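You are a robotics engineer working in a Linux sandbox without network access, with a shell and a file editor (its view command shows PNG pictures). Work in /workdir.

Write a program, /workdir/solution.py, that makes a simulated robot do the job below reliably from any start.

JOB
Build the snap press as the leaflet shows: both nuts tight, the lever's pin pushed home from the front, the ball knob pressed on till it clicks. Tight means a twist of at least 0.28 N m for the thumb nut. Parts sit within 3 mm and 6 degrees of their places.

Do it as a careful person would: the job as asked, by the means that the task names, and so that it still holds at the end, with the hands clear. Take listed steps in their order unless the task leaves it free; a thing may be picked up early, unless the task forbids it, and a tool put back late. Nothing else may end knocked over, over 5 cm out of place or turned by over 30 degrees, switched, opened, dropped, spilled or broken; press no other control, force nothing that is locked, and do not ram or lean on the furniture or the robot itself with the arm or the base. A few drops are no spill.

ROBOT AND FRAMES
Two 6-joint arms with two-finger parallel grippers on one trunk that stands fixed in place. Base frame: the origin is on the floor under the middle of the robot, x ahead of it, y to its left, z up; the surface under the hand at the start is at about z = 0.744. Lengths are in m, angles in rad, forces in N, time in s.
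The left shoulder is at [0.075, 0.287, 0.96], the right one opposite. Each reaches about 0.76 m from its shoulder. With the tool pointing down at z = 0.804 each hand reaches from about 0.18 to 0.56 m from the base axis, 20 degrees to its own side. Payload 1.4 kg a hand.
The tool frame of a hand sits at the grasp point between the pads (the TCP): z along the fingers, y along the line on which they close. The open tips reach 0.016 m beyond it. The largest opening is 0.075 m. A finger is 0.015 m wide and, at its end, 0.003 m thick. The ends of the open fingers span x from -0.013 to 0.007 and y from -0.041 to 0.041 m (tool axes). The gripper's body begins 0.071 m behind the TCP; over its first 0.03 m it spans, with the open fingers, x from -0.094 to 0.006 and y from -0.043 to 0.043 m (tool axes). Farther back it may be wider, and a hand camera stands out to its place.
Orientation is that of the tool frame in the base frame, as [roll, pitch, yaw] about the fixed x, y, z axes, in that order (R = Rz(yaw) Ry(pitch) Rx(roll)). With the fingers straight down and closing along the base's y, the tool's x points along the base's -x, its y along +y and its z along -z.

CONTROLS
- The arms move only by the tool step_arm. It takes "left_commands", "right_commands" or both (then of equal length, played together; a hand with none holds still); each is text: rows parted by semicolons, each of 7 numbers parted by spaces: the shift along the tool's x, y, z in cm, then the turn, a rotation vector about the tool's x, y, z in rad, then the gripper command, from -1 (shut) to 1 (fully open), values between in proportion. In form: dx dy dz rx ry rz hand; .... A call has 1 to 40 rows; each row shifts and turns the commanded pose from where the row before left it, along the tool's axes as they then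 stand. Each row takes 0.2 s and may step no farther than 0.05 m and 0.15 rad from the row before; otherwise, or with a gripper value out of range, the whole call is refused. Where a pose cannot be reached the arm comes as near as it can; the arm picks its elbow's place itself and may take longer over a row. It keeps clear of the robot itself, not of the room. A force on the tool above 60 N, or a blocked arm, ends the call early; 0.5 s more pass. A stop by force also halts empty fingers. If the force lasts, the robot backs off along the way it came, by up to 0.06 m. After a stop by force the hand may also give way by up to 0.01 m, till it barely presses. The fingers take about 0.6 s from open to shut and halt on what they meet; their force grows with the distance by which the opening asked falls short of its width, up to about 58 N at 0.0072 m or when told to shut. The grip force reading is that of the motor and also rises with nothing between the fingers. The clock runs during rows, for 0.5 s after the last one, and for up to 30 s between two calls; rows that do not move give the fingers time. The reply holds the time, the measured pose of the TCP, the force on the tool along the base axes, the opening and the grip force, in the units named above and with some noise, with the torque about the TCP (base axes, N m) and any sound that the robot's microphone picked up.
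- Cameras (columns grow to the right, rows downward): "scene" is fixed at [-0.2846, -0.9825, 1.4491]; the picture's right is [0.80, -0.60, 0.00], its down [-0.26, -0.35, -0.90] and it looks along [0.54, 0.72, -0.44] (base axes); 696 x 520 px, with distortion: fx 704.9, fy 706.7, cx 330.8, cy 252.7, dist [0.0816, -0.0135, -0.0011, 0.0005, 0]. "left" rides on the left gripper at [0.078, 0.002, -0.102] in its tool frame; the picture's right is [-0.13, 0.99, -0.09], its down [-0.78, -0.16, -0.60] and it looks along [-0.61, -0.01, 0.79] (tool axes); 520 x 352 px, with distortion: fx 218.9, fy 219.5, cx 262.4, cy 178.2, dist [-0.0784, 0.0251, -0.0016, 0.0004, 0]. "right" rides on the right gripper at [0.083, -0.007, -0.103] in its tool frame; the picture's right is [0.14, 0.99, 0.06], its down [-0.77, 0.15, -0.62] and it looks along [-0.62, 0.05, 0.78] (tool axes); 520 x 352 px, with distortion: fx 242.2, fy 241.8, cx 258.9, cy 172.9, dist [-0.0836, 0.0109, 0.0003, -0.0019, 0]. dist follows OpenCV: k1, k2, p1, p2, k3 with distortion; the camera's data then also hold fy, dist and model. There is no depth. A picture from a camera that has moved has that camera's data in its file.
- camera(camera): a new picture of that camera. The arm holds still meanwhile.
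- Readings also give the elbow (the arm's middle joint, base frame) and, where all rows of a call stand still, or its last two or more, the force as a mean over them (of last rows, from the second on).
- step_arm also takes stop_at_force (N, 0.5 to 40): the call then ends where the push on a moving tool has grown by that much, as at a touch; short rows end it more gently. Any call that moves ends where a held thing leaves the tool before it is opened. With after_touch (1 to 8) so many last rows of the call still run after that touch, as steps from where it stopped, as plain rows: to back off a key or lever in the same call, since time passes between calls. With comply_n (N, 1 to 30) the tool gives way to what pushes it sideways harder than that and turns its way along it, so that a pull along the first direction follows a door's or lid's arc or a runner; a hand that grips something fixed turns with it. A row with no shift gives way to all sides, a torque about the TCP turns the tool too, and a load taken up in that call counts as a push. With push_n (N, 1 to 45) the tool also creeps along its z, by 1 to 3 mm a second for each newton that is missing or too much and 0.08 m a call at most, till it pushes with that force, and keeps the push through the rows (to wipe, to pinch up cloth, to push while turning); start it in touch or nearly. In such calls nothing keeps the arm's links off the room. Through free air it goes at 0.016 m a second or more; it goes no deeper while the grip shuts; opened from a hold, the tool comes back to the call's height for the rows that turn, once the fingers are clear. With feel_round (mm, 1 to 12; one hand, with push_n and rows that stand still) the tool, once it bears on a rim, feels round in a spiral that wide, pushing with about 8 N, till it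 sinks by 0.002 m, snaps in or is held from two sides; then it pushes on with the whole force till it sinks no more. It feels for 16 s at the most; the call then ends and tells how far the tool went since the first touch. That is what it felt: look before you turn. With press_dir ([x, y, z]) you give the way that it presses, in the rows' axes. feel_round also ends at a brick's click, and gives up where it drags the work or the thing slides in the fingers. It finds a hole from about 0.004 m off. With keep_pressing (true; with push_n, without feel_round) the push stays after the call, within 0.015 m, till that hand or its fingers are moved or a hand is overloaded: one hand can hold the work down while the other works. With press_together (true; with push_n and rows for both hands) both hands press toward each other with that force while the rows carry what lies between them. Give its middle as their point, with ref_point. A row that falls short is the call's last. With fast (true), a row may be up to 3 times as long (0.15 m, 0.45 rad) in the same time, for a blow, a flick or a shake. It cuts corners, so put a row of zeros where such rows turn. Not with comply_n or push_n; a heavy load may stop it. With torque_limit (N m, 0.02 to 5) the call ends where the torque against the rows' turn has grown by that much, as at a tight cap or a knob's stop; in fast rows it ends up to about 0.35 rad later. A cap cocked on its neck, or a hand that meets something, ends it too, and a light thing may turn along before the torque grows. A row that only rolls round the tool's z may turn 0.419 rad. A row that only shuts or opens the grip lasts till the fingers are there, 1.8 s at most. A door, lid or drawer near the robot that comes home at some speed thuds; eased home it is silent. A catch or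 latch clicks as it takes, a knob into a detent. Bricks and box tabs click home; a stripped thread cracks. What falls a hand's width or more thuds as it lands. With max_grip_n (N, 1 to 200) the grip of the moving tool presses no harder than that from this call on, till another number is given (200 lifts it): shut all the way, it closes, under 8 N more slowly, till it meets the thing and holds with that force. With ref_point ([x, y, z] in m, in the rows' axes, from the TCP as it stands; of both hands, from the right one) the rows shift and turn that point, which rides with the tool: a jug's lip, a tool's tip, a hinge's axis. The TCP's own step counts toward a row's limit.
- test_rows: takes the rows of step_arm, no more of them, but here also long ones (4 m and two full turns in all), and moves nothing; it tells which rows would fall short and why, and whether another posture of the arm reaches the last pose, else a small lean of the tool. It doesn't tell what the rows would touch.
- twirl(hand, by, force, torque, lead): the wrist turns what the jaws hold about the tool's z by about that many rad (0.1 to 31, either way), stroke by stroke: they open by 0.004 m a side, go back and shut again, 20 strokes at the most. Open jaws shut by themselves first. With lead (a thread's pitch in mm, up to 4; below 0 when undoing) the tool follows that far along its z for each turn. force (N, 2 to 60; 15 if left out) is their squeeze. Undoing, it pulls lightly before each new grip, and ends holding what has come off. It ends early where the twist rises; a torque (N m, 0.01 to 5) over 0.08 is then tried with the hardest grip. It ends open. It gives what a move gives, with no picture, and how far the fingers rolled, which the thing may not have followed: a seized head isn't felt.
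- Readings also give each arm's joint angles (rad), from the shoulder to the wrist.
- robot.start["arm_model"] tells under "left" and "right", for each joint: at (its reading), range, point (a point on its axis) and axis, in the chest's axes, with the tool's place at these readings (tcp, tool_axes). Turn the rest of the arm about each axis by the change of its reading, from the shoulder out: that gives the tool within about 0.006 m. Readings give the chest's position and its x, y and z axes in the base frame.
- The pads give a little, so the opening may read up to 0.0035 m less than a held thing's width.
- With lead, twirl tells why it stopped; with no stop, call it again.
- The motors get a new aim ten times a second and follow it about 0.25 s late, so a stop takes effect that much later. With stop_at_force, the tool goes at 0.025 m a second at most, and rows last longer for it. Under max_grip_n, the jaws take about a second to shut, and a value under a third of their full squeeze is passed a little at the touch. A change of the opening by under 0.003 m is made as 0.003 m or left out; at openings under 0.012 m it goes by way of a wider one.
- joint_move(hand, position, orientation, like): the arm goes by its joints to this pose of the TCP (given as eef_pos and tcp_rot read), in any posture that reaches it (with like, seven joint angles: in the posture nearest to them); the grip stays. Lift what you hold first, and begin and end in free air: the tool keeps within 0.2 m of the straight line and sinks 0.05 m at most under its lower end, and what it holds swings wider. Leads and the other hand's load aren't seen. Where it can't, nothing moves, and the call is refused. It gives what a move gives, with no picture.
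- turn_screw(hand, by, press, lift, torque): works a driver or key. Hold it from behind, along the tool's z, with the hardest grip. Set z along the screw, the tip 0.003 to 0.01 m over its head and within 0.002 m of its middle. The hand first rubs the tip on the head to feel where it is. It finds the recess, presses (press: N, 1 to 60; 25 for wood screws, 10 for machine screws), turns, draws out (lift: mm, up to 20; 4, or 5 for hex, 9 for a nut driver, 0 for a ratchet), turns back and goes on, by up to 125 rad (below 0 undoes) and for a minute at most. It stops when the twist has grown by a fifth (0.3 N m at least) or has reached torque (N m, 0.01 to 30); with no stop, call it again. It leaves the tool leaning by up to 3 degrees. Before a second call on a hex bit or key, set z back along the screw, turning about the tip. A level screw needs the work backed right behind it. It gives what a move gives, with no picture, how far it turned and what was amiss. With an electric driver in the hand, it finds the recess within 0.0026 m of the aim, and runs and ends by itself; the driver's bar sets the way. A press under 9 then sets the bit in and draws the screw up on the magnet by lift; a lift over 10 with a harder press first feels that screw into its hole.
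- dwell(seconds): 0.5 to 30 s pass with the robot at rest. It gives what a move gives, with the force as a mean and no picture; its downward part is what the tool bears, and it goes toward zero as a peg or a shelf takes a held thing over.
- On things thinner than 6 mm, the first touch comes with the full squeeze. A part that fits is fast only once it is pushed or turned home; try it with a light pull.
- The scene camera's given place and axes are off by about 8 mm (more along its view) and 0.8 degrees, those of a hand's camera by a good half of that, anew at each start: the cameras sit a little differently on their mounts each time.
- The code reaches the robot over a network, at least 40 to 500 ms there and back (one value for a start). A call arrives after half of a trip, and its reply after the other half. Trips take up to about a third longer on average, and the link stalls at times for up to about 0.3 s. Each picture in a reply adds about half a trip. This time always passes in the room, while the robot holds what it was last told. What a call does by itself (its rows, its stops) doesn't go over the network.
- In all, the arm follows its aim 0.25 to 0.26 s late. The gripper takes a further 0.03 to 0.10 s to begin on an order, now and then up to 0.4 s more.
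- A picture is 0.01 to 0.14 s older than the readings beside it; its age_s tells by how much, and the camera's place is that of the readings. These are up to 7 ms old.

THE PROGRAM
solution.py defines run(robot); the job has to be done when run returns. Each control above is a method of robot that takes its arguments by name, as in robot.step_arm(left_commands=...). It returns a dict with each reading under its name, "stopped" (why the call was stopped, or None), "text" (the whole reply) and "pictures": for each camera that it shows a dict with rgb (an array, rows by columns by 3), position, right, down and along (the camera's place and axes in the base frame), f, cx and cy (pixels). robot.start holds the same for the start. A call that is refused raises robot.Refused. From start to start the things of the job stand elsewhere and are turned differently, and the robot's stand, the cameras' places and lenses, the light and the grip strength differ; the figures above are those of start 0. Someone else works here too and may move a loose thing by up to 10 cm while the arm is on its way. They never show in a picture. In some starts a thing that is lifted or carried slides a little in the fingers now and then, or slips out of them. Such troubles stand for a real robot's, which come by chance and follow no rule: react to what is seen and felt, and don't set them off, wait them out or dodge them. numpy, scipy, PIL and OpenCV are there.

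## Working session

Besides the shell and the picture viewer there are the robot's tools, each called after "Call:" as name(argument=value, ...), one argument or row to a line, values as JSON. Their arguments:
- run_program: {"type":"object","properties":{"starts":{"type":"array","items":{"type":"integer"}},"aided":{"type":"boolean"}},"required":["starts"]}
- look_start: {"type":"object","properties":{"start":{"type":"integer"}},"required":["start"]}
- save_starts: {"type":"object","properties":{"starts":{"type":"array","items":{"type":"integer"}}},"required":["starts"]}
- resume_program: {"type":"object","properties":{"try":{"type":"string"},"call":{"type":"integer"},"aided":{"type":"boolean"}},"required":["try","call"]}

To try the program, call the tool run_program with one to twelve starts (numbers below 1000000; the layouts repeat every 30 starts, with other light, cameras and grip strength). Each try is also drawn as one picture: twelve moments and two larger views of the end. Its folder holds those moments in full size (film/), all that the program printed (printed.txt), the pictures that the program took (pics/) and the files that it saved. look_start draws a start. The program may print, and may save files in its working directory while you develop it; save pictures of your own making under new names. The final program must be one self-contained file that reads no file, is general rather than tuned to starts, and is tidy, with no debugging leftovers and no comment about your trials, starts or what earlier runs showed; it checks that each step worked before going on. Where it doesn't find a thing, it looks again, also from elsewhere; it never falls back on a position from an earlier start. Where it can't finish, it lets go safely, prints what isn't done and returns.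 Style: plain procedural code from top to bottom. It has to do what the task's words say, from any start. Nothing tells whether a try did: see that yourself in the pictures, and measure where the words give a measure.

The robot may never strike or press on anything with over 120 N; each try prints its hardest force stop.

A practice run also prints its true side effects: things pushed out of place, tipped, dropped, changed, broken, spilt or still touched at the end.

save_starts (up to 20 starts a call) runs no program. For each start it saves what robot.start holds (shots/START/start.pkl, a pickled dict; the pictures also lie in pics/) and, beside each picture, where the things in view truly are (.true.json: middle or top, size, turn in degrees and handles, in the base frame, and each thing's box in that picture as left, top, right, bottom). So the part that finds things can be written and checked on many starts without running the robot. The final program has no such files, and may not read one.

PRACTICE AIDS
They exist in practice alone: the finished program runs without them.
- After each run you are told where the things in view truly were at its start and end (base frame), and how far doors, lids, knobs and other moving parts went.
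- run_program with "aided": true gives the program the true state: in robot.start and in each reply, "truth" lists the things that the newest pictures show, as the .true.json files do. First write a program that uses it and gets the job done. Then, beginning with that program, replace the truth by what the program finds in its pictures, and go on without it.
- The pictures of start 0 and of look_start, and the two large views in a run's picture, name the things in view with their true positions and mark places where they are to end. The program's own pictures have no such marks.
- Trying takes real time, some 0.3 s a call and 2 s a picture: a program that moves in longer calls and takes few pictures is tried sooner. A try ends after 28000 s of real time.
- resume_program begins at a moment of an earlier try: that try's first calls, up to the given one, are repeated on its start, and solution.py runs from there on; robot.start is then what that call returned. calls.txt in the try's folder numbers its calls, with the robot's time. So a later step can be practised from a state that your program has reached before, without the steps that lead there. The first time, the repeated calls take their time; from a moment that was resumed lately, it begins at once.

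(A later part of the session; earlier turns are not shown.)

```bash
cd /workdir; cat src/m_job.py
```

```text
# ---------------------------------------------------------------- the job


def set_in(name):
    take(name)
    hands = insert(name)
    sink(name, 0, 8)
    move_part(name, offset_of(name) - 0.002 * EZ, force=-2 * EZ)
    watch(name, hands)
    if np.max(np.abs(offset_of(name) + 0.002 * EZ) - (0.004, 0.004, 0.006)) > 0 and len(things[name]['tried']) % 3:
        draw_back(name)
        raise Trouble('the %s does not go home' % name)
    find_in_seat(name, let_go(name, hands))


def screw_on(name):
    if things[name]['hand'] or things[name]['lost'] or not is_engaged(name):
        take(name)
        hand = things[name]['hand']
        _, tools = widest_stroke(name, [(hand, inverse(things[name]['frame']), arms[hand]['width'])])
        things[name]['frame'] = inverse(tools[max(len(tools) // 2 - 2, 0)])
        if not find_in_seat(name, let_go(name, insert(name))):
            raise Trouble('the %s is not to be seen on its stud' % name)
    tighten(name)


def line_up(lever):
    """Moves the lever, looking after each move, till its hole is in line with those of the clevis."""
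    aim = np.zeros(3)
    for tolerance in np.linspace(0.0006, 0.0013, 8):
        move_part(lever, aim, force=np.zeros(3))
        watch(lever, HANDS)
        miss = offset_of(lever) * (0, 1, 1)
        print('   place', rel(lever).round(1))
        if length(miss) < tolerance:
            break
        aim -= 0.4 * np.clip(miss, -0.002, 0.002)


def hinge(lever, pin):
    """One hand holds the lever in the clevis while the other pushes the pin home."""
    take(pin)
    if not (is_engaged(lever) and is_engaged(pin) and offset_of(pin)[2] < 0.015):
        if is_engaged(pin):
            draw_back(pin)
        take(lever)
        if not things[pin]['hand']:
            take(pin)
        if not things[lever]['hand']:
            raise Trouble('the lever and its pin do not come to hand together')
        insert(lever)
        sink(lever, 0, 4)
        go(things[pin]['hand'], joints_wanted(things[pin]['hand'], over_seat(pin, 0.045 * EZ)))
        line_up(lever)
        insert(pin)
    for most in (28, 44):
        press_in(pin, -0.01, most)
        move_part(pin, offset_of(pin) * EZ, force=np.zeros(3))
        watch(pin, HANDS)
        print('   pressed', rel(pin).round(1))
        if offset_of(pin)[2] > 0.015:
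            raise Trouble('the pin does not pass the lever')
        if offset_of(pin)[2] < 0.0005:
            break
    shots = sum((let_go(name, [things[name]['hand']]) for name in (pin, lever) if things[name]['hand']), [])
    find_in_seat(pin, shots)
    find_in_seat(lever, shots)


def bore_evidence(shot, frames):
    """How much a picture speaks for each frame of the knob, by a dark spot where its bore would be; 0 where it does not show."""
    seen_as = inverse(shot['camera']) @ frames
    points = apply(seen_as, np.vstack([radius * spokes(0, EZ) for radius in (0.003, 0.007)]))
    pixels = points[..., :2] / points[..., 2:] * shot['f'] + CANVAS / 2
    bore, rim = np.split(np.log(np.maximum(sample(shot['rgb'], pixels)[..., 0], 0) + 5), 2, 1)
    hidden = depth_behind(shot['camera'][:3, 3], frames[:, :3, 3], shot['grippers'], 3) > 0
    facing = (unit(seen_as[:, :3, 3]) * seen_as[:, :3, 2]).sum(1) > 0.35
    return (np.percentile(rim, 25, 1) - np.percentile(bore, 75, 1) - 0.15) * (facing & ~hidden & sample(shot['valid'], pixels).all(1))


def find_bore(name):
    """Shows a knob that may have rolled to the other hand's camera, till its bore is seen."""
    hand, thing = things[name]['hand'], things[name]
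    turns = scaled(shift(z=13.8) @ pose(rotvec=Rotation.random(6000, 0).as_rotvec()) @ shift(z=-13.8), thing['size'])
    evidence = bore_evidence(look(hand), frame_of(name) @ turns)
    for roll in (90, -90, 0, 60, -60):
        if evidence.max() > 0.2:
            break
        park(OTHER[hand])
        go(hand, joints_for(hand, shift(0.42, 0, 1.04) @ pointing(-50 * np.sign(FOOT[hand][1]), 85, roll)))
        if face(OTHER[hand], (frame_of(name) @ turns[np.argsort(-evidence)[:600]] @ shift(z=-0.003))[:, :3, 3], 0.13):
            evidence += bore_evidence(look(OTHER[hand]), frame_of(name) @ turns)
    print('bore', evidence.max().round(2), np.round(np.arccos(turns[evidence.argmax(), 2, 2]) / DEG), (evidence == 0).mean().round(2))
    thing['frame'] = thing['frame'] @ turns[(evidence + 0.03 * turns[:, 2, 2]).argmax()]
    loosen(name, doubt_of(1, 1, 4, 4))


def knob_swing():
    return (inverse(seat_of('lever')) @ frame_of('knob'))[0, 3]


def press_on(name):
    """Presses the knob on till it clicks, and leaves the lever in the middle of its sideways play."""
    if 'taken from' in things[name] and not is_engaged(name):
        if not things[name]['hand']:
            pick_up(name, hold_for(name))
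        find_bore(name)
    take(name)
    hand, hands = things[name]['hand'], insert(name)
    clicked = press_in(name, -0.012, 44) and things[name]['fast']
    move_part(name, offset_of(name) * EZ, force=np.zeros(3))
    if not clicked:
        draw_back(name)
        raise Trouble('the knob does not click')
    aim = arms[hand]['tool']
    for _ in range(6):
        watch(name, hands)
        print('   swing %.1f' % (knob_swing() * 1000))
        if abs(knob_swing()) < 0.001:
            break
        aim = pose(-np.clip(0.7 * knob_swing(), -0.003, 0.003) * seat_of('lever')[:3, 0]) @ aim
        glide(hand, aim, 0.004, np.zeros(6))
    loosen('lever', LEVER_PLAY)
    find_in_seat(name, let_go(name, hands))


def is_done(name):
    thing = things[name]
    seated = not thing['lost'] and not thing['hand'] and is_engaged(name) and offset_of(name)[2] < (0.003 if kind_of(name) in ('head', 'nut') else 0.002)
    return seated and (thing['fast'] or kind_of(name) not in ('nut', 'knob')) and (name != 'knob' or abs(knob_swing()) < 0.0025)


def carry_out(step, *names):
    """Repeats a step till its parts are seen in their seats."""
    for _ in range(14):
        try:
            empty_hands(names)
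            for other in SEATS:
                if things[other]['lost']:
                    seek(other)
            if all(map(is_done, names)):
                for name in names:
                    print('DONE', name, rel(name).round(1))
                    believe_on(name, *SEATS[name][:2], doubt_of(0.3, 0.3, 2, 2) if name == 'lever' else doubt_of(0.3, 0.3, 0.3, 0.3))
                    things[name]['built'] = True
                return
            step(*names)
        except Trouble as trouble:
            print('Trying again:', trouble)
    raise Trouble('the %s cannot be fitted' % names[-1])


def stand_clear(hand):
    for _ in range(3):
        try:
            for name in held_by(hand):
                if is_engaged(name):
                    let_go(name, [])
                else:
                    set_aside(name)
            park(hand)
            return
        except (Trouble, state['robot'].Refused) as trouble:
            print('The %s hand is not clear yet: %s' % (hand, trouble))


STEPS = [(set_in, name) for name in list(SEATS)[:8]] + [(screw_on, 'nut 1'), (screw_on, 'nut 2'), (hinge, 'lever', 'pin'), (press_on, 'knob')]


def run(robot):
    begin(robot)
    try:
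        survey()
        for step in STEPS:
            carry_out(*step)
        print('The press is built.')
    except (Trouble, robot.Refused) as trouble:
        print('Stopped:', trouble)
        print('Not fitted:', ', '.join(name for name in SEATS if not things.get(name, {}).get('built')))
    if 'base' in things:
        stand_clear('right')
        stand_clear('left')
```

```bash
cd /workdir; cat src/i_looking.py src/j_handling.py
```

```text
# ---------------------------------------------------------------- looking

ROUGH = ('leaflet', 'parts board', 'other board')
FAINT = ('spring', 'nut')
VIEWS = {'left': ((-0.07, 0.17, 0), (-0.05, 0.31, 0), (0.04, 0.33, 20)), 'right': ((-0.05, -0.22, 0), (0.04, -0.31, 20), (-0.03, -0.42, 8))}
SCANS = np.array([[(-0.1, 0.02, 0), (-0.1, 0.22, 0), (0.07, 0.2, 0), (0.13, 0.37, 0), (-0.05, 0.39, 0)],
                  [(-0.1, -0.13, 0), (-0.1, -0.33, 0), (0.08, -0.22, 0), (0.13, -0.4, 0), (-0.05, -0.47, 0)]])


def arrive(hand, joints):
    """Takes an arm to a posture, if a free way leads there."""
    stops = free_way(hand, joints)
    if stops is not None and not follow(hand, through(stops, STRIDE)) and np.abs(arms[hand]['joints'] - joints).max() > 0.07:
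        raise Trouble('the %s arm was stopped' % hand)
    return stops is not None


def go(hand, joints):
    if not arrive(hand, joints):
        raise Trouble('the %s arm finds no free way' % hand)


def park(hand):
    if np.abs(arms[hand]['joints'] - rest_posture(hand)).max() > 0.1:
        go(hand, PARKED[hand])


def look(hand, names=None):
    """Takes a picture and fits things to it."""
    shot = develop(hand, state['robot'].camera(camera=hand)['pictures'][hand])
    if not held_by(hand):
        fit_fingers(shot)
    refit([shot], names)
    return shot


def refit(shots, names=None):
    now = state['readings']
    for shot in shots:
        take_readings(shot['readings'])
        shot['grippers'] = gripper_solids('left') + gripper_solids('right')
        shot['camera'] = camera_frame(shot['hand'])
        for name in sorted(present() if names is None else names, key=lambda name: not is_anchor(shot, name)):
            if kind_of(name) not in ROUGH and shot['seen'].get(name, 0) <= 0.4:
                if (fit_thing(shot, name) or 1) <= 0.4 and is_anchor(shot, name):
                    slots = arms[shot['hand']]['slots'][PLAY]
                    state['spread'][slots, slots] += np.square([0.003] + [0.002] * 3 + [0.008] * 3)
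                    fit_thing(shot, name)
    take_readings(now)


def face(hand, points, nearest, unlike=(), without=(), beside=None, steepness=-1):
    """Tries to take a camera to where it sees the points well, and from another side than the cameras in unlike."""
    arm, centre, count = arms[hand], points.mean(0), 2500
    tools = pointing(*RANDOM.uniform((-110, -10, -60), (110, 70, 60), (count, 3)).T)
    distances = nearest + RANDOM.uniform(0, 0.4, count) ** 2
    rays = unit(RANDOM.uniform((-0.7, -0.52, 1), (0.7, -0.22, 1), (count, 3))) * distances[:, None]
    tools = pose(centre) @ tools @ pose(-apply(arm['mount'], rays))
    joints, eyes = joints_wanted(hand, tools), (tools @ arm['mount'])[:, :3, 3]
    merit = (room_to_move(joints) > 0.08) / distances / (6 + length(joints - arm['joints']))
    merit *= ramp(unit(eyes - centre)[:, 2], steepness - 0.45, steepness)
    for camera in unlike:
        merit *= length(np.cross(unit(eyes - centre), unit(camera[:3, 3] - centre)))
    merit[merit > 0] *= ramp(gaps_of(hand, joints[merit > 0], arm['opening'], beside=beside)[0].min(1), 0.018, 0.03)
    best = np.argsort(-merit)[:40]
    bodies = all_bodies(without) + gripper_solids(OTHER[hand])
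    merit = merit[best] * [0.1 + np.mean(depth_behind(eyes[k], points, bodies, 2) < 0.003) for k in best]
    return any(merit[k] > 0 and arrive(hand, joints[best[k]]) for k in best_apart(merit, joints[best], 3))


def free_hands(spot):
    return sorted((hand for hand in HANDS if not held_by(hand)), key=lambda hand: length(spot - FOOT[hand]))


def look_at(name, points, distance, shots, steepness):
    """Adds a picture of where a part may be, from another side than the last ones."""
    for hand in free_hands(points[0]):
        park(OTHER[hand])
        arms[hand]['opening'] = OPEN
        if face(hand, points, distance, [shot['camera'] for shot in shots[-2:]], [name], steepness=steepness):
            shots.append(look(hand, [other for other in present() if other != name]))
            return True
    return False


def look_from(hand, x, y, pitch):
    """A view from high up, given from the middle of the base."""
    place = np.maximum(frame_of('base')[:2, 3] + (x, y), (0.25, -1))
    heading = np.arctan2(*(place - FOOT[hand][:2])[::-1]) / DEG
    go(hand, within_reach(joints_for(hand, shift(*place, table_height() + 0.2) @ pointing(heading / 3, pitch))))
    return look(hand)


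def meet_base(hand):
    """Looks for the base from the start, then from further places."""
    side, shots = np.sign(FOOT[hand][1]), []
    arms[hand]['opening'] = OPEN
    for x, y in ((0.31, 0.11), (0.36, 0.1), (0.33, 0.17), (0.27, 0.1), (0.38, 0.13)):
        goal = joints_for(hand, shift(x, 0.03 + side * y, 0.98) @ pointing(-side * 15, 12))
        follow(hand, between(arms[hand]['joints'], goal, STRIDE))
        shots.append(look(hand, []))
        if len(shots) > 1 and find_base(hand, shots[-2:]):
            refit(shots)
            return shots
    raise Trouble('the base is not to be seen')


def home_of(name):
    """Where to search for a part that stands in the rack or on the peg board."""
    board, height = ('peg board', 24) if kind_of(name) in ('spring', 'nut') else ('rack', 36)
    middle = frame_of(board)[:2, 3] - frame_of('base')[:2, 3]
    half = np.abs(frame_of(board)[:2, 1]) * (SHAPES[board]['high'][1] - 22) * MM + 0.005
    return dict(low=middle - half, high=middle + half, height=height, yaws=[0])


def find_all(left, right):
    """Finds every thing in the pictures of the left and the right hand."""
    refit(left + right)
    find('leaflet 1', left + right, (0.06, -0.12), (0.18, 0.06), yaws=(-6, -2, 2, 6))
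    find('leaflet 2', left + right, (0, -0.76), (0.2, -0.62), yaws=(-6, -2, 2, 6))
    for name in ('spring 1', 'spring 2'):
        find(name, right, (-0.14, -0.45), (0.06, -0.1), height=24, yaws=[0])
    middle = (frame_of('spring 1') + frame_of('spring 2'))[:2, 3] / 2 - frame_of('base')[:2, 3]
    find('peg board', right, middle - (0.02, 0.05), middle + (0.02, 0.05))
    find('rack', right, (-0.02, -0.4), (0.15, -0.15))
    for name in ('nut 1', 'nut 2', 'lower die', 'ram', 'pin'):
        find(name, right, **home_of(name))
    find('parts board', left, (-0.15, 0.12), (0.1, 0.42), yaws=range(-45, 46, 9))
    find('other board', right, (-0.18, -0.65), (0.08, -0.38))
    refit(left + right)
    for name in ('head', 'guide bar', 'lever', 'die table'):
        find(name, left, (-0.2, -0.1 * (name == 'head')), (0.3, 0.5))
        confirm(name, left)
    for name in ('fence', 'knob'):
        find(name, right, (-0.2, -0.55), (0.3, 0))
        confirm(name, right)
    find('parts board', left, (-0.15, 0.12), (0.1, 0.42), yaws=range(-45, 46, 9))


def survey():
    left, right = meet_base('left'), meet_base('right')
    left += [look_from('left', *view) for view in VIEWS['left']]
    right += [look_from('right', *view) for view in VIEWS['right']]
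    find_all(left, right)


def stands_free(name):
    points = apply(frame_of(name), things[name]['shape']['inside'] * things[name]['size'] * MM)
    return np.mean(gaps_to_room(points, 0, [name, 'parts board']) > 0) > 0.6


def shares_of(name, shots):
    """Fits a thing anew to the pictures that have it in view; gives the share of its edges that fit in each."""
    for shot in shots:
        shot['seen'].pop(name, None)
    refit(shots, [name])
    return [shot['seen'][name] for shot in shots if name in shot['seen']]


def confirm(name, shots, least=0.44):
    """Whether the pictures show a thing where it is believed to be; if not, it counts as lost."""
    shares = shares_of(name, shots)
    things[name]['lost'] = not shares or max(shares) + np.mean(shares) < 2 * least or not (is_engaged(name) or stands_free(name))
    print('confirm', name, np.round(shares, 2), rel(name).round(1))
    return not things[name]['lost']


def find_in_seat(name, shots, expected=True):
    """Looks whether a part is in its seat or on the way down to it."""
    support, place, mouths = SEATS[name]
    places = place @ shift(z=np.arange(-1, mouths[0], 0.5))
    things[name]['lost'] = True
    for shot in shots:
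        prepare_search(shot, things[name]['shape']['colour'])
    merit = likeness(kind_of(name), shots, placed(support, places), things[name]['size'], 1.3, 300)
    believe_on(name, support, places[merit.argmax()], np.abs(in_axes_of(place).T @ doubt_of(0.5, 1.5, 2, 1)))
    return confirm(name, shots, 0.3 if expected and kind_of(name) in FAINT else 0.42)


def find_near(name, shots, spot, reach):
    """Keeps the best of several searches round a spot, if a picture from a new side bears it out."""
    middle, found = spot[:2] - frame_of('base')[:2, 3], []
    searches = [dict(low=middle - reach, high=middle + reach, tumbled=k > 1) for k in range(5)]
    for options in searches + [home_of(name)] * (kind_of(name) in ON_PEGS):
        merit = find(name, shots[-7:], **options) * (0.9 if options.get('tumbled') else 1)
        found.append((merit * stands_free(name), snapshot()))
    merit, saved = max(found, key=lambda entry: entry[0])
    recall(saved)
    things[name]['lost'] = merit < 0.07
    print('find_near', name, np.round([entry[0] for entry in found], 2), frame_of(name)[:3, 3], frame_of(name)[2, :3])
    if name in present() and confirm(name, shots) and look_at(name, thing_beads(name, frame_of(name))[0], 0.16, shots, 0.8):
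        confirm(name, shots[-1:])
    return name in present()


def seek(name):
    """Finds a part that is not where it was thought to be: from nearby, else all over the table."""
    spot, shots = np.r_[frame_of(name)[:2, 3], table_height() + 0.03], []
    at_seat = length((frame_of(name) - seat_of(name))[:2, 3]) < 0.04 and things[SEATS[name][0]]['built']
    for distance in (0.18, 0.22, 0.3, 0.34):
        look_at(name, (seat_of(name)[:3, 3] if at_seat else spot)[None], distance, shots, 0.6 if at_seat else 0.85)
        if len(shots) > 1 and (at_seat and find_in_seat(name, shots, things[name]['fast']) or find_near(name, shots, spot, 0.65 * distance)):
            return
    for spots in sorted(apply(frame_of('base'), SCANS), key=lambda spots: length(spots.mean(0) - spot)):
        for point in spots + RANDOM.normal(size=spots.shape) * (0.02, 0.02, 0):
            look_at(name, point[None], 0.26, shots, 0.85)
        if find_near(name, shots, spots.mean(0) + 0.05 * EX, np.array([0.25, 0.33])):
            return
    things[name]['frame'] = pose(spot)


# ---------------------------------------------------------------- taking and setting down

LEVER_PLAY = doubt_of(0, 0, 1.5, 1.5)
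DRAWN_BY = {'die table': [(0, 0, 10)], 'fence': [(0, 28, 27), (0, -28, 27)]}


def widest_opening(hand, tool, least):
    """How far the fingers can open at a pose without coming close to anything."""
    openings = np.minimum(least + np.arange(0, 0.017, 0.002), OPEN)
    gaps = np.hstack([gaps_of(hand, np.tile(joints_wanted(hand, backed_off(tool, distance)), (len(openings), 1)), openings)[0]
                      for distance in (0, 0.02, 0.035)])
    return openings[(gaps > np.minimum(gaps[0], 0.008) - 0.0005).all(1).cumprod().sum() - 1]


def close_in(hand, tool, tolerance):
    """Glides to a pose, and again while the fingers stand to one side of it."""
    for _ in range(4):
        glide(hand, tool, 0.005)
        if abs((tool - arms[hand]['tool'])[:3, 3] @ tool[:3, 1]) < tolerance:
            break


def approach(name, hand, grasp, opening):
    """Brings the fingers to a thing, looking on the way whether it is still there."""
    arm, loose = arms[hand], not things[name]['hand']
    if loose:
        park(OTHER[hand])
    arm['opening'] = min(opening + 0.02, OPEN)
    for distance, least in ((0.09, 0.4), (0.035, 0.35), (0.005, 0.25)):
        tool = frame_of(name) @ grasp
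        if distance > 0.05:
            go(hand, within_reach(joints_wanted(hand, backed_off(tool, distance))))
        elif distance > 0.01:
            arm['opening'] = opening and widest_opening(hand, tool, opening)
            go(hand, joints_wanted(hand, backed_off(tool, distance)))
        else:
            for stage in (0.024, 0.014, distance):
                close_in(hand, backed_off(tool, stage), (arm['opening'] - opening) / 4 + 0.0015)
        if look(hand)['seen'].get(name, 1) <= least - 0.08 * (kind_of(name) in FAINT):
            things[name]['lost'] = loose
            glide(hand, backed_off(arm['tool'], max(0.035 - distance, 0)), 0.008)
            raise Trouble('the %s is not where it was' % name)
    for _ in range(3):
        if length((frame_of(name) @ grasp - arm['tool'])[:3, 3]) > 0.002:
            glide(hand, frame_of(name) @ grasp, 0.003)


def withdraw(hand, opening):
    set_jaws(hand, opening)
    glide(hand, backed_off(arms[hand]['tool'], 0.035), 0.008)


def grip(name, hold):
    hand, grasp, width = hold['hand'], hold['grasp'], hold['width']
    arm, thing = arms[hand], things[name]
    set_jaws(hand, 0)
    print('grip', name, hand, 'w %.1f %.1f s %.3f' % (width * 1000, arm['width'] * 1000, things[name]['size']), ((frame_of(name) @ hold['entry'] - arm['tool'])[:3, 3] * 1000).round(1))
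    if not -0.004 < arm['width'] - width < 0.002:
        withdraw(hand, hold['opening'])
        thing['lost'] = not thing['hand']
        raise Trouble('the fingers missed the ' + name)
    if name == 'die table' and abs(arm['width'] - 0.052 * thing['size']) < 0.002:
        fuse(slopes_of(name)[6:], np.log([(arm['width'] + 0.00085) / 0.052 / thing['size']]), 0.002)
    slopes = tool_slopes(hand, frame_of(name)[:3, 3])
    slopes[:6], slopes[6] = 0, slopes_of(name)[6]
    miss = difference(inverse(arm['tool']) @ frame_of(name) @ hold['entry'], pose()) * (1, 0, 1, 0, 1, 0)
    believe(name, arm['tool'] @ nudged(pose(), miss) @ inverse(grasp), thing['size'], slopes, np.array([1, 0.4, 1, 10, 20, 10, 0]) * MM, hand)


def follow_slide(name, shots):
    """Fits a held thing to pictures; where it fits badly, tries whether it has slid or turned in the fingers."""
    before, shares = snapshot(), shares_of(name, shots)
    if min(shares, default=1) <= 0.4:
        guesses = [(max(np.mean(shares) + 0.1, 0.46), snapshot())]
        for x, z, angle in RANDOM.normal(size=(50, 3)) * (0.002, 0.002, 16):
            recall(before)
            things[name]['frame'] = shift(x, 0, PAD + z) @ turn(EY, angle) @ shift(z=-PAD) @ things[name]['frame']
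            loosen(name, np.array([2, 0.3, 2, 10, 70, 10, 0]) * MM)
            guesses.append((sum(shares_of(name, shots)[:len(shares)]) / len(shares) - abs(angle) / 1000, snapshot()))
        print('slid?', name, np.round(shares, 2), np.round([guesses[0][0], max(guess[0] for guess in guesses[1:])], 2))
        recall(max(guesses, key=lambda guess: guess[0])[1])


def watch(name, hands):
    """Looks how a held thing sits in the fingers and by the press."""
    held = things[name]['frame']
    if name == 'knob':
        loosen('lever', LEVER_PLAY)
    shots = [look(hand, [other for other in things if things[other]['built']]) for hand in hands]
    loosen(name, doubt_of(0.05, 0.05, 0.1, 0.1))
    follow_slide(name, sorted(shots, key=lambda shot: shot['hand'] != things[name]['hand']))
    if abs(difference(things[name]['frame'], held)[4]) > 10 * DEG:
        raise Trouble('the %s has turned in the fingers' % name)


def pick_up(name, hold):
    hand = hold['hand']
    print('pick', name, hand, round(hold['cost'], 1), 'skew %.0f' % (length(difference(hold['entry'], hold['grasp'])[3:]) / DEG))
    if np.isinf(hold['cost']):
        raise Trouble('no grasp reaches the ' + name)
    approach(name, hand, hold['entry'], hold['opening'])
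    lift, things[name]['taken from'] = lift_for(name), frame_of(name)
    grip(name, hold)
    glide(hand, pose(lift) @ arms[hand]['tool'], 0.005, np.zeros(6))
    watch(name, [hand])


def let_go(name, hands):
    """Opens the hand and draws it back; gives what the hands see then."""
    hand = things[name]['hand']
    believe(name, frame_of(name), things[name]['size'], slopes_of(name), doubt_of(1, 1, 1.5, 1.5))
    glide(hand, arms[hand]['tool'], load=np.zeros(6))
    withdraw(hand, arms[hand]['width'] + 2 * JAW_PLAY)
    return [look(hand, [other for other in present() if other != name]) for hand in hands]


def put_down(name, frame):
    hand = things[name]['hand']
    park(OTHER[hand])
    go(hand, joints_wanted(hand, tool_for(name, shift(z=0.02) @ frame)))
    watch(name, [hand])
    for height in (0.008, -0.003):
        glide(hand, tool_for(name, shift(z=height) @ frame), 0.004, np.zeros(6))
    shots = let_go(name, [hand])
    believe(name, frame, things[name]['size'], slopes_of('base', frame[:3, 3]), doubt_of(3, 0.5, 1, 3))
    confirm(name, shots)


def tool_for(name, frame):
    return frame @ inverse(things[name]['frame'])


def set_aside(name, limit=np.inf):
    """Sets a held part down where it is best taken up again, unless that costs more than a limit."""
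    hand, choices = things[name]['hand'], [(1000, things[name]['taken from'])]
    if is_engaged(name):
        draw_back(name)
    for enough in (4, 5, 7, 10, 30):
        _, places, onward = onward_costs(name, True)
        costs, tools = costs_at(name, hand, places, 0.02 * EZ, inverse(things[name]['frame'])[None], np.array([arms[hand]['width']]))
        choices += zip(costs[:, 0] + np.minimum(onward, 100), tools[:, 0] @ things[name]['frame'])
        cost, frame = min(choices, key=lambda choice: choice[0])
        if cost < enough:
            break
    print('aside', name, round(cost, 1))
    if cost < limit:
        put_down(name, frame)
    return cost < limit


def empty_hands(keep):
    for name in reversed(SEATS):
        if things[name]['hand'] and name not in keep:
            set_aside(name)


def hand_over(name):
    """Passes a held part to the other hand, if they can meet."""
    giver = things[name]['hand']
    empty_hands([name])
    offer, hold = meeting(name)
    if hold:
        park(hold['hand'])
        go(giver, offer)
        watch(name, [giver])
        approach(name, hold['hand'], hold['entry'], hold['opening'])
        grip(name, hold)
        withdraw(giver, arms[giver]['width'] + 2 * JAW_PLAY)
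        watch(name, [hold['hand'], giver])
    return bool(hold)


def ready_for_seat(name, good):
    """Whether the held thing can reach its seat; if not, it is set down or handed over for a better grasp."""
    hand = things[name]['hand']
    (cost,), (tool,) = costs_at_seat(name, hand, inverse(things[name]['frame'])[None], np.array([arms[hand]['width']]))
    print('carry', name, round(cost, 1))
    if cost > good and (set_aside(name, min(2 * cost, PASSING + 2 * good)) or 2 * cost > PASSING and (hand_over(name) or set_aside(name, 2 * cost))):
        return False
    things[name]['frame'] = inverse(tool) @ seat_of(name)
    return True


def draw_near(name):
    """Draws a part that no grasp reaches towards the robot, with the shut fingertips in one of its holes."""
    frame, count = frame_of(name), 4000
    hand = min(HANDS, key=lambda hand: length(frame[:3, 3] - FOOT[hand]))
    outward = unit((frame[:3, 3] - FOOT[hand]) * (1, 1, 0))
    yaws, pitches, rolls, swerves, spans = RANDOM.uniform((-50, 15, -100, -70, 0.02), (50, 70, 100, 70, 0.08), (count, 5)).T
    holes = apply(frame, np.array(DRAWN_BY[name]) * things[name]['size'] * MM)
    tools = pointing(np.arctan2(outward[1], outward[0]) / DEG + yaws, pitches, rolls)
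    tools = pose(RANDOM.choice(holes, count)) @ tools @ shift(-0.005 * np.cos(rolls * DEG), 0, -0.016)
    pulls = apply(turn(EZ, swerves), -outward[None])[:, 0] * spans[:, None]
    costs = cost_of(name, hand, tools, np.zeros(count), pulls) + np.abs(rolls) / 100 + 40 * pulls @ outward
    costs[np.abs(pulls @ frame[:3, 0]) > (0.25 if name == 'fence' else 1) * spans] = np.inf
    room = [gaps_to_room(*thing_beads(name, pose(pulls * part) @ frame), [name], floor=False).min(1) for part in (0, 0.5, 1)]
    costs[np.minimum(*room[1:]) < np.minimum(room[0], 0.012)] = np.inf
    best = costs.argmin()
    print('draw', name, round(costs[best], 1), np.round([yaws[best], pitches[best], rolls[best]]), (pulls[best] * 1000).round())
    if np.isfinite(costs[best]):
        approach(name, hand, inverse(frame) @ shift(z=0.006) @ tools[best], 0)
        start = frame_of(name) @ inverse(frame) @ tools[best]
        for part in (0, 0.5, 1):
            glide(hand, pose(part * pulls[best]) @ start, 0.004, torques_for(hand, start[:3, 3], -2.5 * EZ))
        glide(hand, shift(z=0.03) @ arms[hand]['tool'], 0.006, np.zeros(6))
        things[name].update(frame=pose(pulls[best]) @ frame, lost=True)


def gap_between(name, frames, other):
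    (centres, radii), size = thing_beads(name, frames), things[other]['size'] * MM
    return (distance_to(things[other]['shape']['solids'], apply(inverse(frame_of(other)), centres) / size) * size - radii).min()


def move_away(name):
    hold = hold_for(name, aside=True)
    if hold['cost'] < 30:
        pick_up(name, hold)
        set_aside(name)


def uncover(name):
    """Moves the head, which is large enough to hide a part, so that the part is next sought where the head lay."""
    if 'head' in present() and not things['head']['built']:
        things[name]['frame'] = frame_of('head')
        move_away('head')


def clear_around(name, margin):
    """Sets aside the parts that lie on the base, or nearer than a margin to the way by which a part is lifted."""
    for other in SEATS:
        if other != name and other in present() and not things[other]['built'] and not things[other]['hand'] and not is_engaged(other):
            lifted = shift(z=np.arange(4, 21, 4) * MM) @ frame_of(name)
            on_base = gap_between(other, shift(z=-0.005) @ frame_of(other), 'base') < -0.0015
            if on_base or gap_between(name, lifted, other) < margin and kind_of(other) not in ON_PEGS:
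                move_away(other)


def hold_for(name, aside=False):
    """Finds a good hold on a part; failing that, looks closer, makes room round the part and draws it nearer."""
    for remedy in range(6):
        if remedy == 2:
            empty_hands([])
        if things[name]['lost'] or remedy == 1:
            seek(name)
        if things[name]['lost']:
            empty_hands([])
            uncover(name)
            raise Trouble('the %s is not to be seen' % name)
        if not aside and not is_engaged(name):
            clear_around(name, 0.04 if remedy == 2 else -0.001)
        hold = choose_grasp(name, aside)
        far = name in DRAWN_BY and min(length(frame_of(name)[:2, 3] - at[:2]) for at in FOOT.values()) > 0.54
        if hold['cost'] < (30 if remedy > 3 or remedy and not far else 8):
            break
        if 2 <= remedy < 5 and far:
            draw_near(name)
    return hold


def take(name):
    """Gets a part into a hand in such a way that it can go to its seat."""
    for good in (2.5, 4, 5, 7, 12, 30):
        if not things[name]['hand']:
            pick_up(name, hold_for(name))
        if is_engaged(name) or ready_for_seat(name, good):
            return
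    raise Trouble('the %s does not come to hand' % name)
```

```bash
cd /workdir; cat src/f_motion.py src/g_clear.py
```

```text
# ---------------------------------------------------------------- moving
# A joint rests anywhere within its friction's play around its command. So commands lead the wanted
# angles by a bias and by that play, both of which are learnt from the moves made in free air.

WEIGHTS = {'die table': 0.5, 'fence': 0.8, 'guide bar': 1.6, 'ram': 0.4, 'head': 2.0, 'lever': 1.6}
STRIDE = np.array([0.08, 0.08, 0.08, 0.13, 0.13, 0.14])


class Trouble(Exception):
    """A step did not work."""


def foot_error(hand, frames):
    errors = arms[hand]['errors']
    step = errors[10:16] + errors[17:23] + np.zeros(frames.shape[:-2] + (6,))
    step[..., :3] += np.cross(errors[13:16], frames[..., :3, 3] - FOOT[hand])
    return step


def joints_wanted(hand, tool):
    """The joint readings at which the tool truly has this pose."""
    return joints_for(hand, nudged(tool, -foot_error(hand, tool))) - arms[hand]['to_joints'] @ arms[hand]['errors']


def check_holds():
    for name, thing in things.items():
        if thing['hand'] and arms[thing['hand']]['width'] < 0.004:
            believe(name, frame_of(name), thing['size'], slopes_of(name), doubt_of(5, 5, 5, 5))
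            thing['lost'] = True
            raise Trouble('the %s slipped out' % name)


def command(hand, aims, **options):
    """Sends commanded tool poses as rows."""
    arm, rows = arms[hand], []
    for aim in aims:
        step = difference(aim, arm['aim'])
        count = int(max(length(step[:3]) / 0.048, length(step[3:]) / 0.145)) + 1
        for _ in range(count):
            local = in_axes_of(arm['aim'])[:6, :6] @ step / count
            rows.append(' '.join('%.6f' % value for value in (*local[:3] * 100, *local[3:], 2 * arm['opening'] / OPEN - 1)))
            arm['aim'] = nudged(arm['aim'], step / count)
    for first in range(0, len(rows), 40):
        reply = state['robot'].step_arm(**{hand + '_commands': ';'.join(rows[first:first + 40])}, **options)
        take_readings(reply)
        if 'knob' in held_by(hand) and re.search('heard:.*(snap|click)', reply['text']):
            things['knob']['fast'] = True
        if reply['stopped'] or 'out of reach' in reply['text']:
            arm['aim'] = arm['read']
        check_holds()
        if arm['aim'] is arm['read']:
            return False
    return True


def payload(hand, joints):
    """The joint torques that bear what a hand holds."""
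    torques, tool = np.zeros(6), tool_at(hand, joints)
    for name in held_by(hand):
        middle = apply(tool @ things[name]['frame'], things[name]['shape']['middle'][None] * MM)[0]
        torques += WEIGHTS.get(name, 0) * (lever_arm(middle - tool[:3, 3]) @ jacobian(hand, joints))[2]
    return torques


def follow(hand, path, load=None):
    """Takes the joints through these angles, one set a row, while their extra torques rise to the load."""
    arm = arms[hand]
    heading = np.clip(np.diff(np.vstack([arm['joints'], path]), axis=0) / 0.001, -1, 1)
    loads = np.linspace(arm['load'], np.zeros(6) if load is None else load, len(path) + 1)[1:]
    aims = tool_at(hand, path + arm['bias'] + heading * FRICTION + (loads + payload(hand, path[-1])) / STIFFNESS)
    done = command(hand, [*aims, aims[-1]])
    if done and load is None and not arm['load'].any():
        arm['bias'] = np.clip(arm['bias'] + 0.2 * np.clip(path[-1] - arm['joints'], -0.01, 0.01), -0.02, 0.02)
    arm['load'] = loads[-1]
    return done


def glide(hand, tool, stride=0.012, load=None):
    """Moves the tool straight to a pose."""
    start = arms[hand]['tool']
    steps = between(np.zeros(6), difference(tool, start), stride * np.array([1, 1, 1, 8, 8, 8]))
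    return follow(hand, joints_wanted(hand, nudged(start, steps)), load)


def torques_for(hand, point, force, torque=(0, 0, 0)):
    arm = arms[hand]
    return np.r_[force, torque] @ lever_arm(point - arm['tool'][:3, 3]) @ jacobian(hand, arm['joints'])


def set_jaws(hand, opening):
    arms[hand]['opening'] = min(opening, OPEN)
    command(hand, [arms[hand]['aim']] * 3)


# ---------------------------------------------------------------- keeping clear
# The arm is a set of beads (x, y, z, radius), each in the frame of its link.


def beads(radius, xs, ys, zs):
    return np.transpose(grid(xs, ys, zs, radius)) * MM


FINGER_BEADS = np.vstack([beads(radius, np.linspace(far, near, count), 0.85 * radius, z) for z, far, near, radius, count in (
    (14, -4, 4, 2, 3), (10, -8, 4.5, 2.3, 3), (5, -12, 4, 2.8, 4), (-1, -16, 3.5, 3.3, 4), (-8, -21, 3, 4, 4),
    (-17, -26, 2, 5.5, 4), (-29, -32, 1, 8, 3), (-45, -40, -1, 12, 3), (-64, -82, -3, 13, 4))])
PALM_BEADS = np.vstack([beads(24, (-76, -44, -12), (-27, 0, 27), -84), beads(34, -44, 0, (-120, -150, -180))])
WRIST_BEADS = np.vstack([beads(44, 0, 0, 0), beads(36, (30, 74), 0, 40), beads(36, 74, 0, 64)])
FOREARM_BEADS = np.vstack([beads(55, 0, 0, 0), beads(40, np.linspace(40, 200, 5), 0, 60)])
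TRUNK = [solid for piece in (box((-200, 160), (-460, 460), (780, 895)), *[rod(66, (-70, 60), at / MM) for at in FOOT.values()])
         for solid in piece[0]]
TABLE_FRONT, WALL_BEHIND, WALL_LEFT = -0.19, 0.3, 0.495
FAR = 0.04
PARKED = {hand: joints_for(hand, shift(0.3, FOOT[hand][1] - 0.04, 1.03) @ pointing(-10)) for hand in HANDS}


def gripper_beads(hand, opening):
    """Centres in the tool's frame for each opening, and radii."""
    camera = apply(arms[hand]['mount'], -0.012 * EZ[None])[0]
    stalk = np.c_[np.linspace((-0.01, 0, -0.125), camera, 5), (0.012, 0.012, 0.012, 0.012, 0.021)]
    every = np.vstack([FINGER_BEADS, FINGER_BEADS * (1, -1, 1, 1), PALM_BEADS, stalk])
    side = np.repeat((0.5, -0.5, 0), (len(FINGER_BEADS), len(FINGER_BEADS), len(PALM_BEADS) + len(stalk)))
    return every[:, :3] + np.outer(opening, side)[..., None] * EY, every[:, 3]


def thing_beads(name, frames):
    rim = things[name]['shape']['rim'] * things[name]['size'] * MM
    return apply(frames, rim[:, :3]), rim[:, 3]


def held_by(hand):
    return [name for name, thing in things.items() if thing['hand'] == hand]


def arm_beads(hand, joints, opening, without=()):
    frames = joint_frames(hand, joints + arms[hand]['to_joints'] @ arms[hand]['errors'])
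    forearm, wrist, tool = [nudged(frames[k], foot_error(hand, frames[k])) for k in (2, 3, 6)]
    centres, radii = gripper_beads(hand, opening)
    groups = [(apply(tool, centres), radii), (apply(wrist, WRIST_BEADS[:, :3]), WRIST_BEADS[:, 3]),
              (apply(forearm, FOREARM_BEADS[:, :3]), FOREARM_BEADS[:, 3])]
    groups += [thing_beads(name, tool @ things[name]['frame']) for name in held_by(hand) if name not in without]
    return np.concatenate([group[0] for group in groups], 1), np.hstack([group[1] for group in groups])


def gaps_to_room(centres, radii, without=(), floor=True):
    """How far beads are from the table, the walls, the trunk and the things."""
    points, radii = centres.reshape(-1, 3), np.broadcast_to(radii, centres.shape[:-1]).ravel()
    x, y, z = apply(inverse(frame_of('base')), points).T
    gaps = np.minimum(z if floor else 1, np.minimum(WALL_BEHIND - x, WALL_LEFT - y))
    x, y, z = points.T.copy()
    near = x < 0.2 + radii
    gaps[near] = np.minimum(gaps[near], distance_to(TRUNK, points[near] / MM) * MM)
    for name in present():
        if name not in without and not things[name]['hand']:
            form, frame, size = things[name]['shape'], frame_of(name), things[name]['size'] * MM
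            corners = apply(frame, np.transpose(grid(*zip(form['low'], form['high']))) * size)
            low, high = corners.min(0) - FAR, corners.max(0) + FAR
            near = (y + radii > low[1]) & (y - radii < high[1]) & (x + radii > low[0]) & (x - radii < high[0]) & (z - radii < high[2])
            if near.any():
                gaps[near] = np.minimum(gaps[near], distance_to(form['solids'], apply(inverse(frame), points[near]) / size) * size)
    return np.minimum(gaps - radii, FAR).reshape(centres.shape[:-1])


def gaps_of(hand, joints, opening, without=(), beside=None):
    """The gap and the radius of each bead in each posture; beside are the other arm's postures."""
    centres, radii = arm_beads(hand, joints, opening, without)
    gaps, other = gaps_to_room(centres, radii, without), arms[OTHER[hand]]
    others, sizes = arm_beads(OTHER[hand], other['joints'][None] if beside is None else beside, other['width'], without)
    others, sizes = others.reshape(-1, 3), np.tile(sizes, len(others))
    near = ((centres > others.min(0) - 0.1) & (centres < others.max(0) + 0.1)).all(-1)
    apart = np.ones(gaps.shape)
    apart[near] = np.hstack([(cdist(part, others) - 1.3 * sizes).min(1) for part in np.array_split(centres[near], near.sum() // 5000 + 1)])
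    return np.minimum(gaps, apart - 1.3 * radii), radii


def within_reach(joints):
    joints = np.clip(joints, LOWEST + 0.05, HIGHEST - 0.05)
    bend = np.maximum(STRETCHED + 0.4 - joints[..., 2:3], 0)
    return joints + bend * (0, -0.5, 1, -0.5, 0, 0)


def between(start, end, stride):
    count = int(np.max(np.abs(end - start) / stride)) + 1
    return start + np.outer(np.arange(1, count + 1) / count, end - start)


def through(stops, stride):
    return np.vstack([between(a, b, stride) for a, b in zip(stops, stops[1:])])


def free_way(hand, goal):
    """Postures between which the joints can move straight, from the present one to the goal; or None."""
    arm = arms[hand]
    ends = np.array([arm['joints'], goal])
    tools, opening = tool_at(hand, ends), max(arm['width'], arm['opening'])
    needed = np.minimum(gaps_of(hand, ends, opening)[0].min(1), 0.012) - 0.001
    best, lowest = None, np.inf
    for attempt in range(400):
        if attempt >= 30 and lowest < 1000:
            break
        daring = min(attempt / 60, 1)
        lifts = np.c_[RANDOM.normal(size=(2, 2)) * 0.06 * daring, RANDOM.uniform(0, 0.16, 2) * (attempt > 0)]
        stops = within_reach(joints_for(hand, pose(lifts) @ tools) + RANDOM.normal(size=(2, 6)) * (0, 0, 0, 0.3, 0.3, 0.3) * daring)
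        stops = np.vstack([ends[0], stops, ends[1]]) if attempt else ends
        path = through(stops, STRIDE / 4)
        gaps = gaps_of(hand, path, opening)[0].min(1)
        from_ends = (np.abs(path[:, None] - ends) / STRIDE).max(2)
        lack = (np.minimum((needed + 0.004 * from_ends).min(1), 0.011) - gaps).max()
        cost = len(path) + 12 * ((1 - gaps / FAR) ** 2).sum() + (lack > 0) * 1000 * (1 + lack / MM)
        if cost < lowest and lack < 0.005:
            best, lowest = stops, cost
    return best
```

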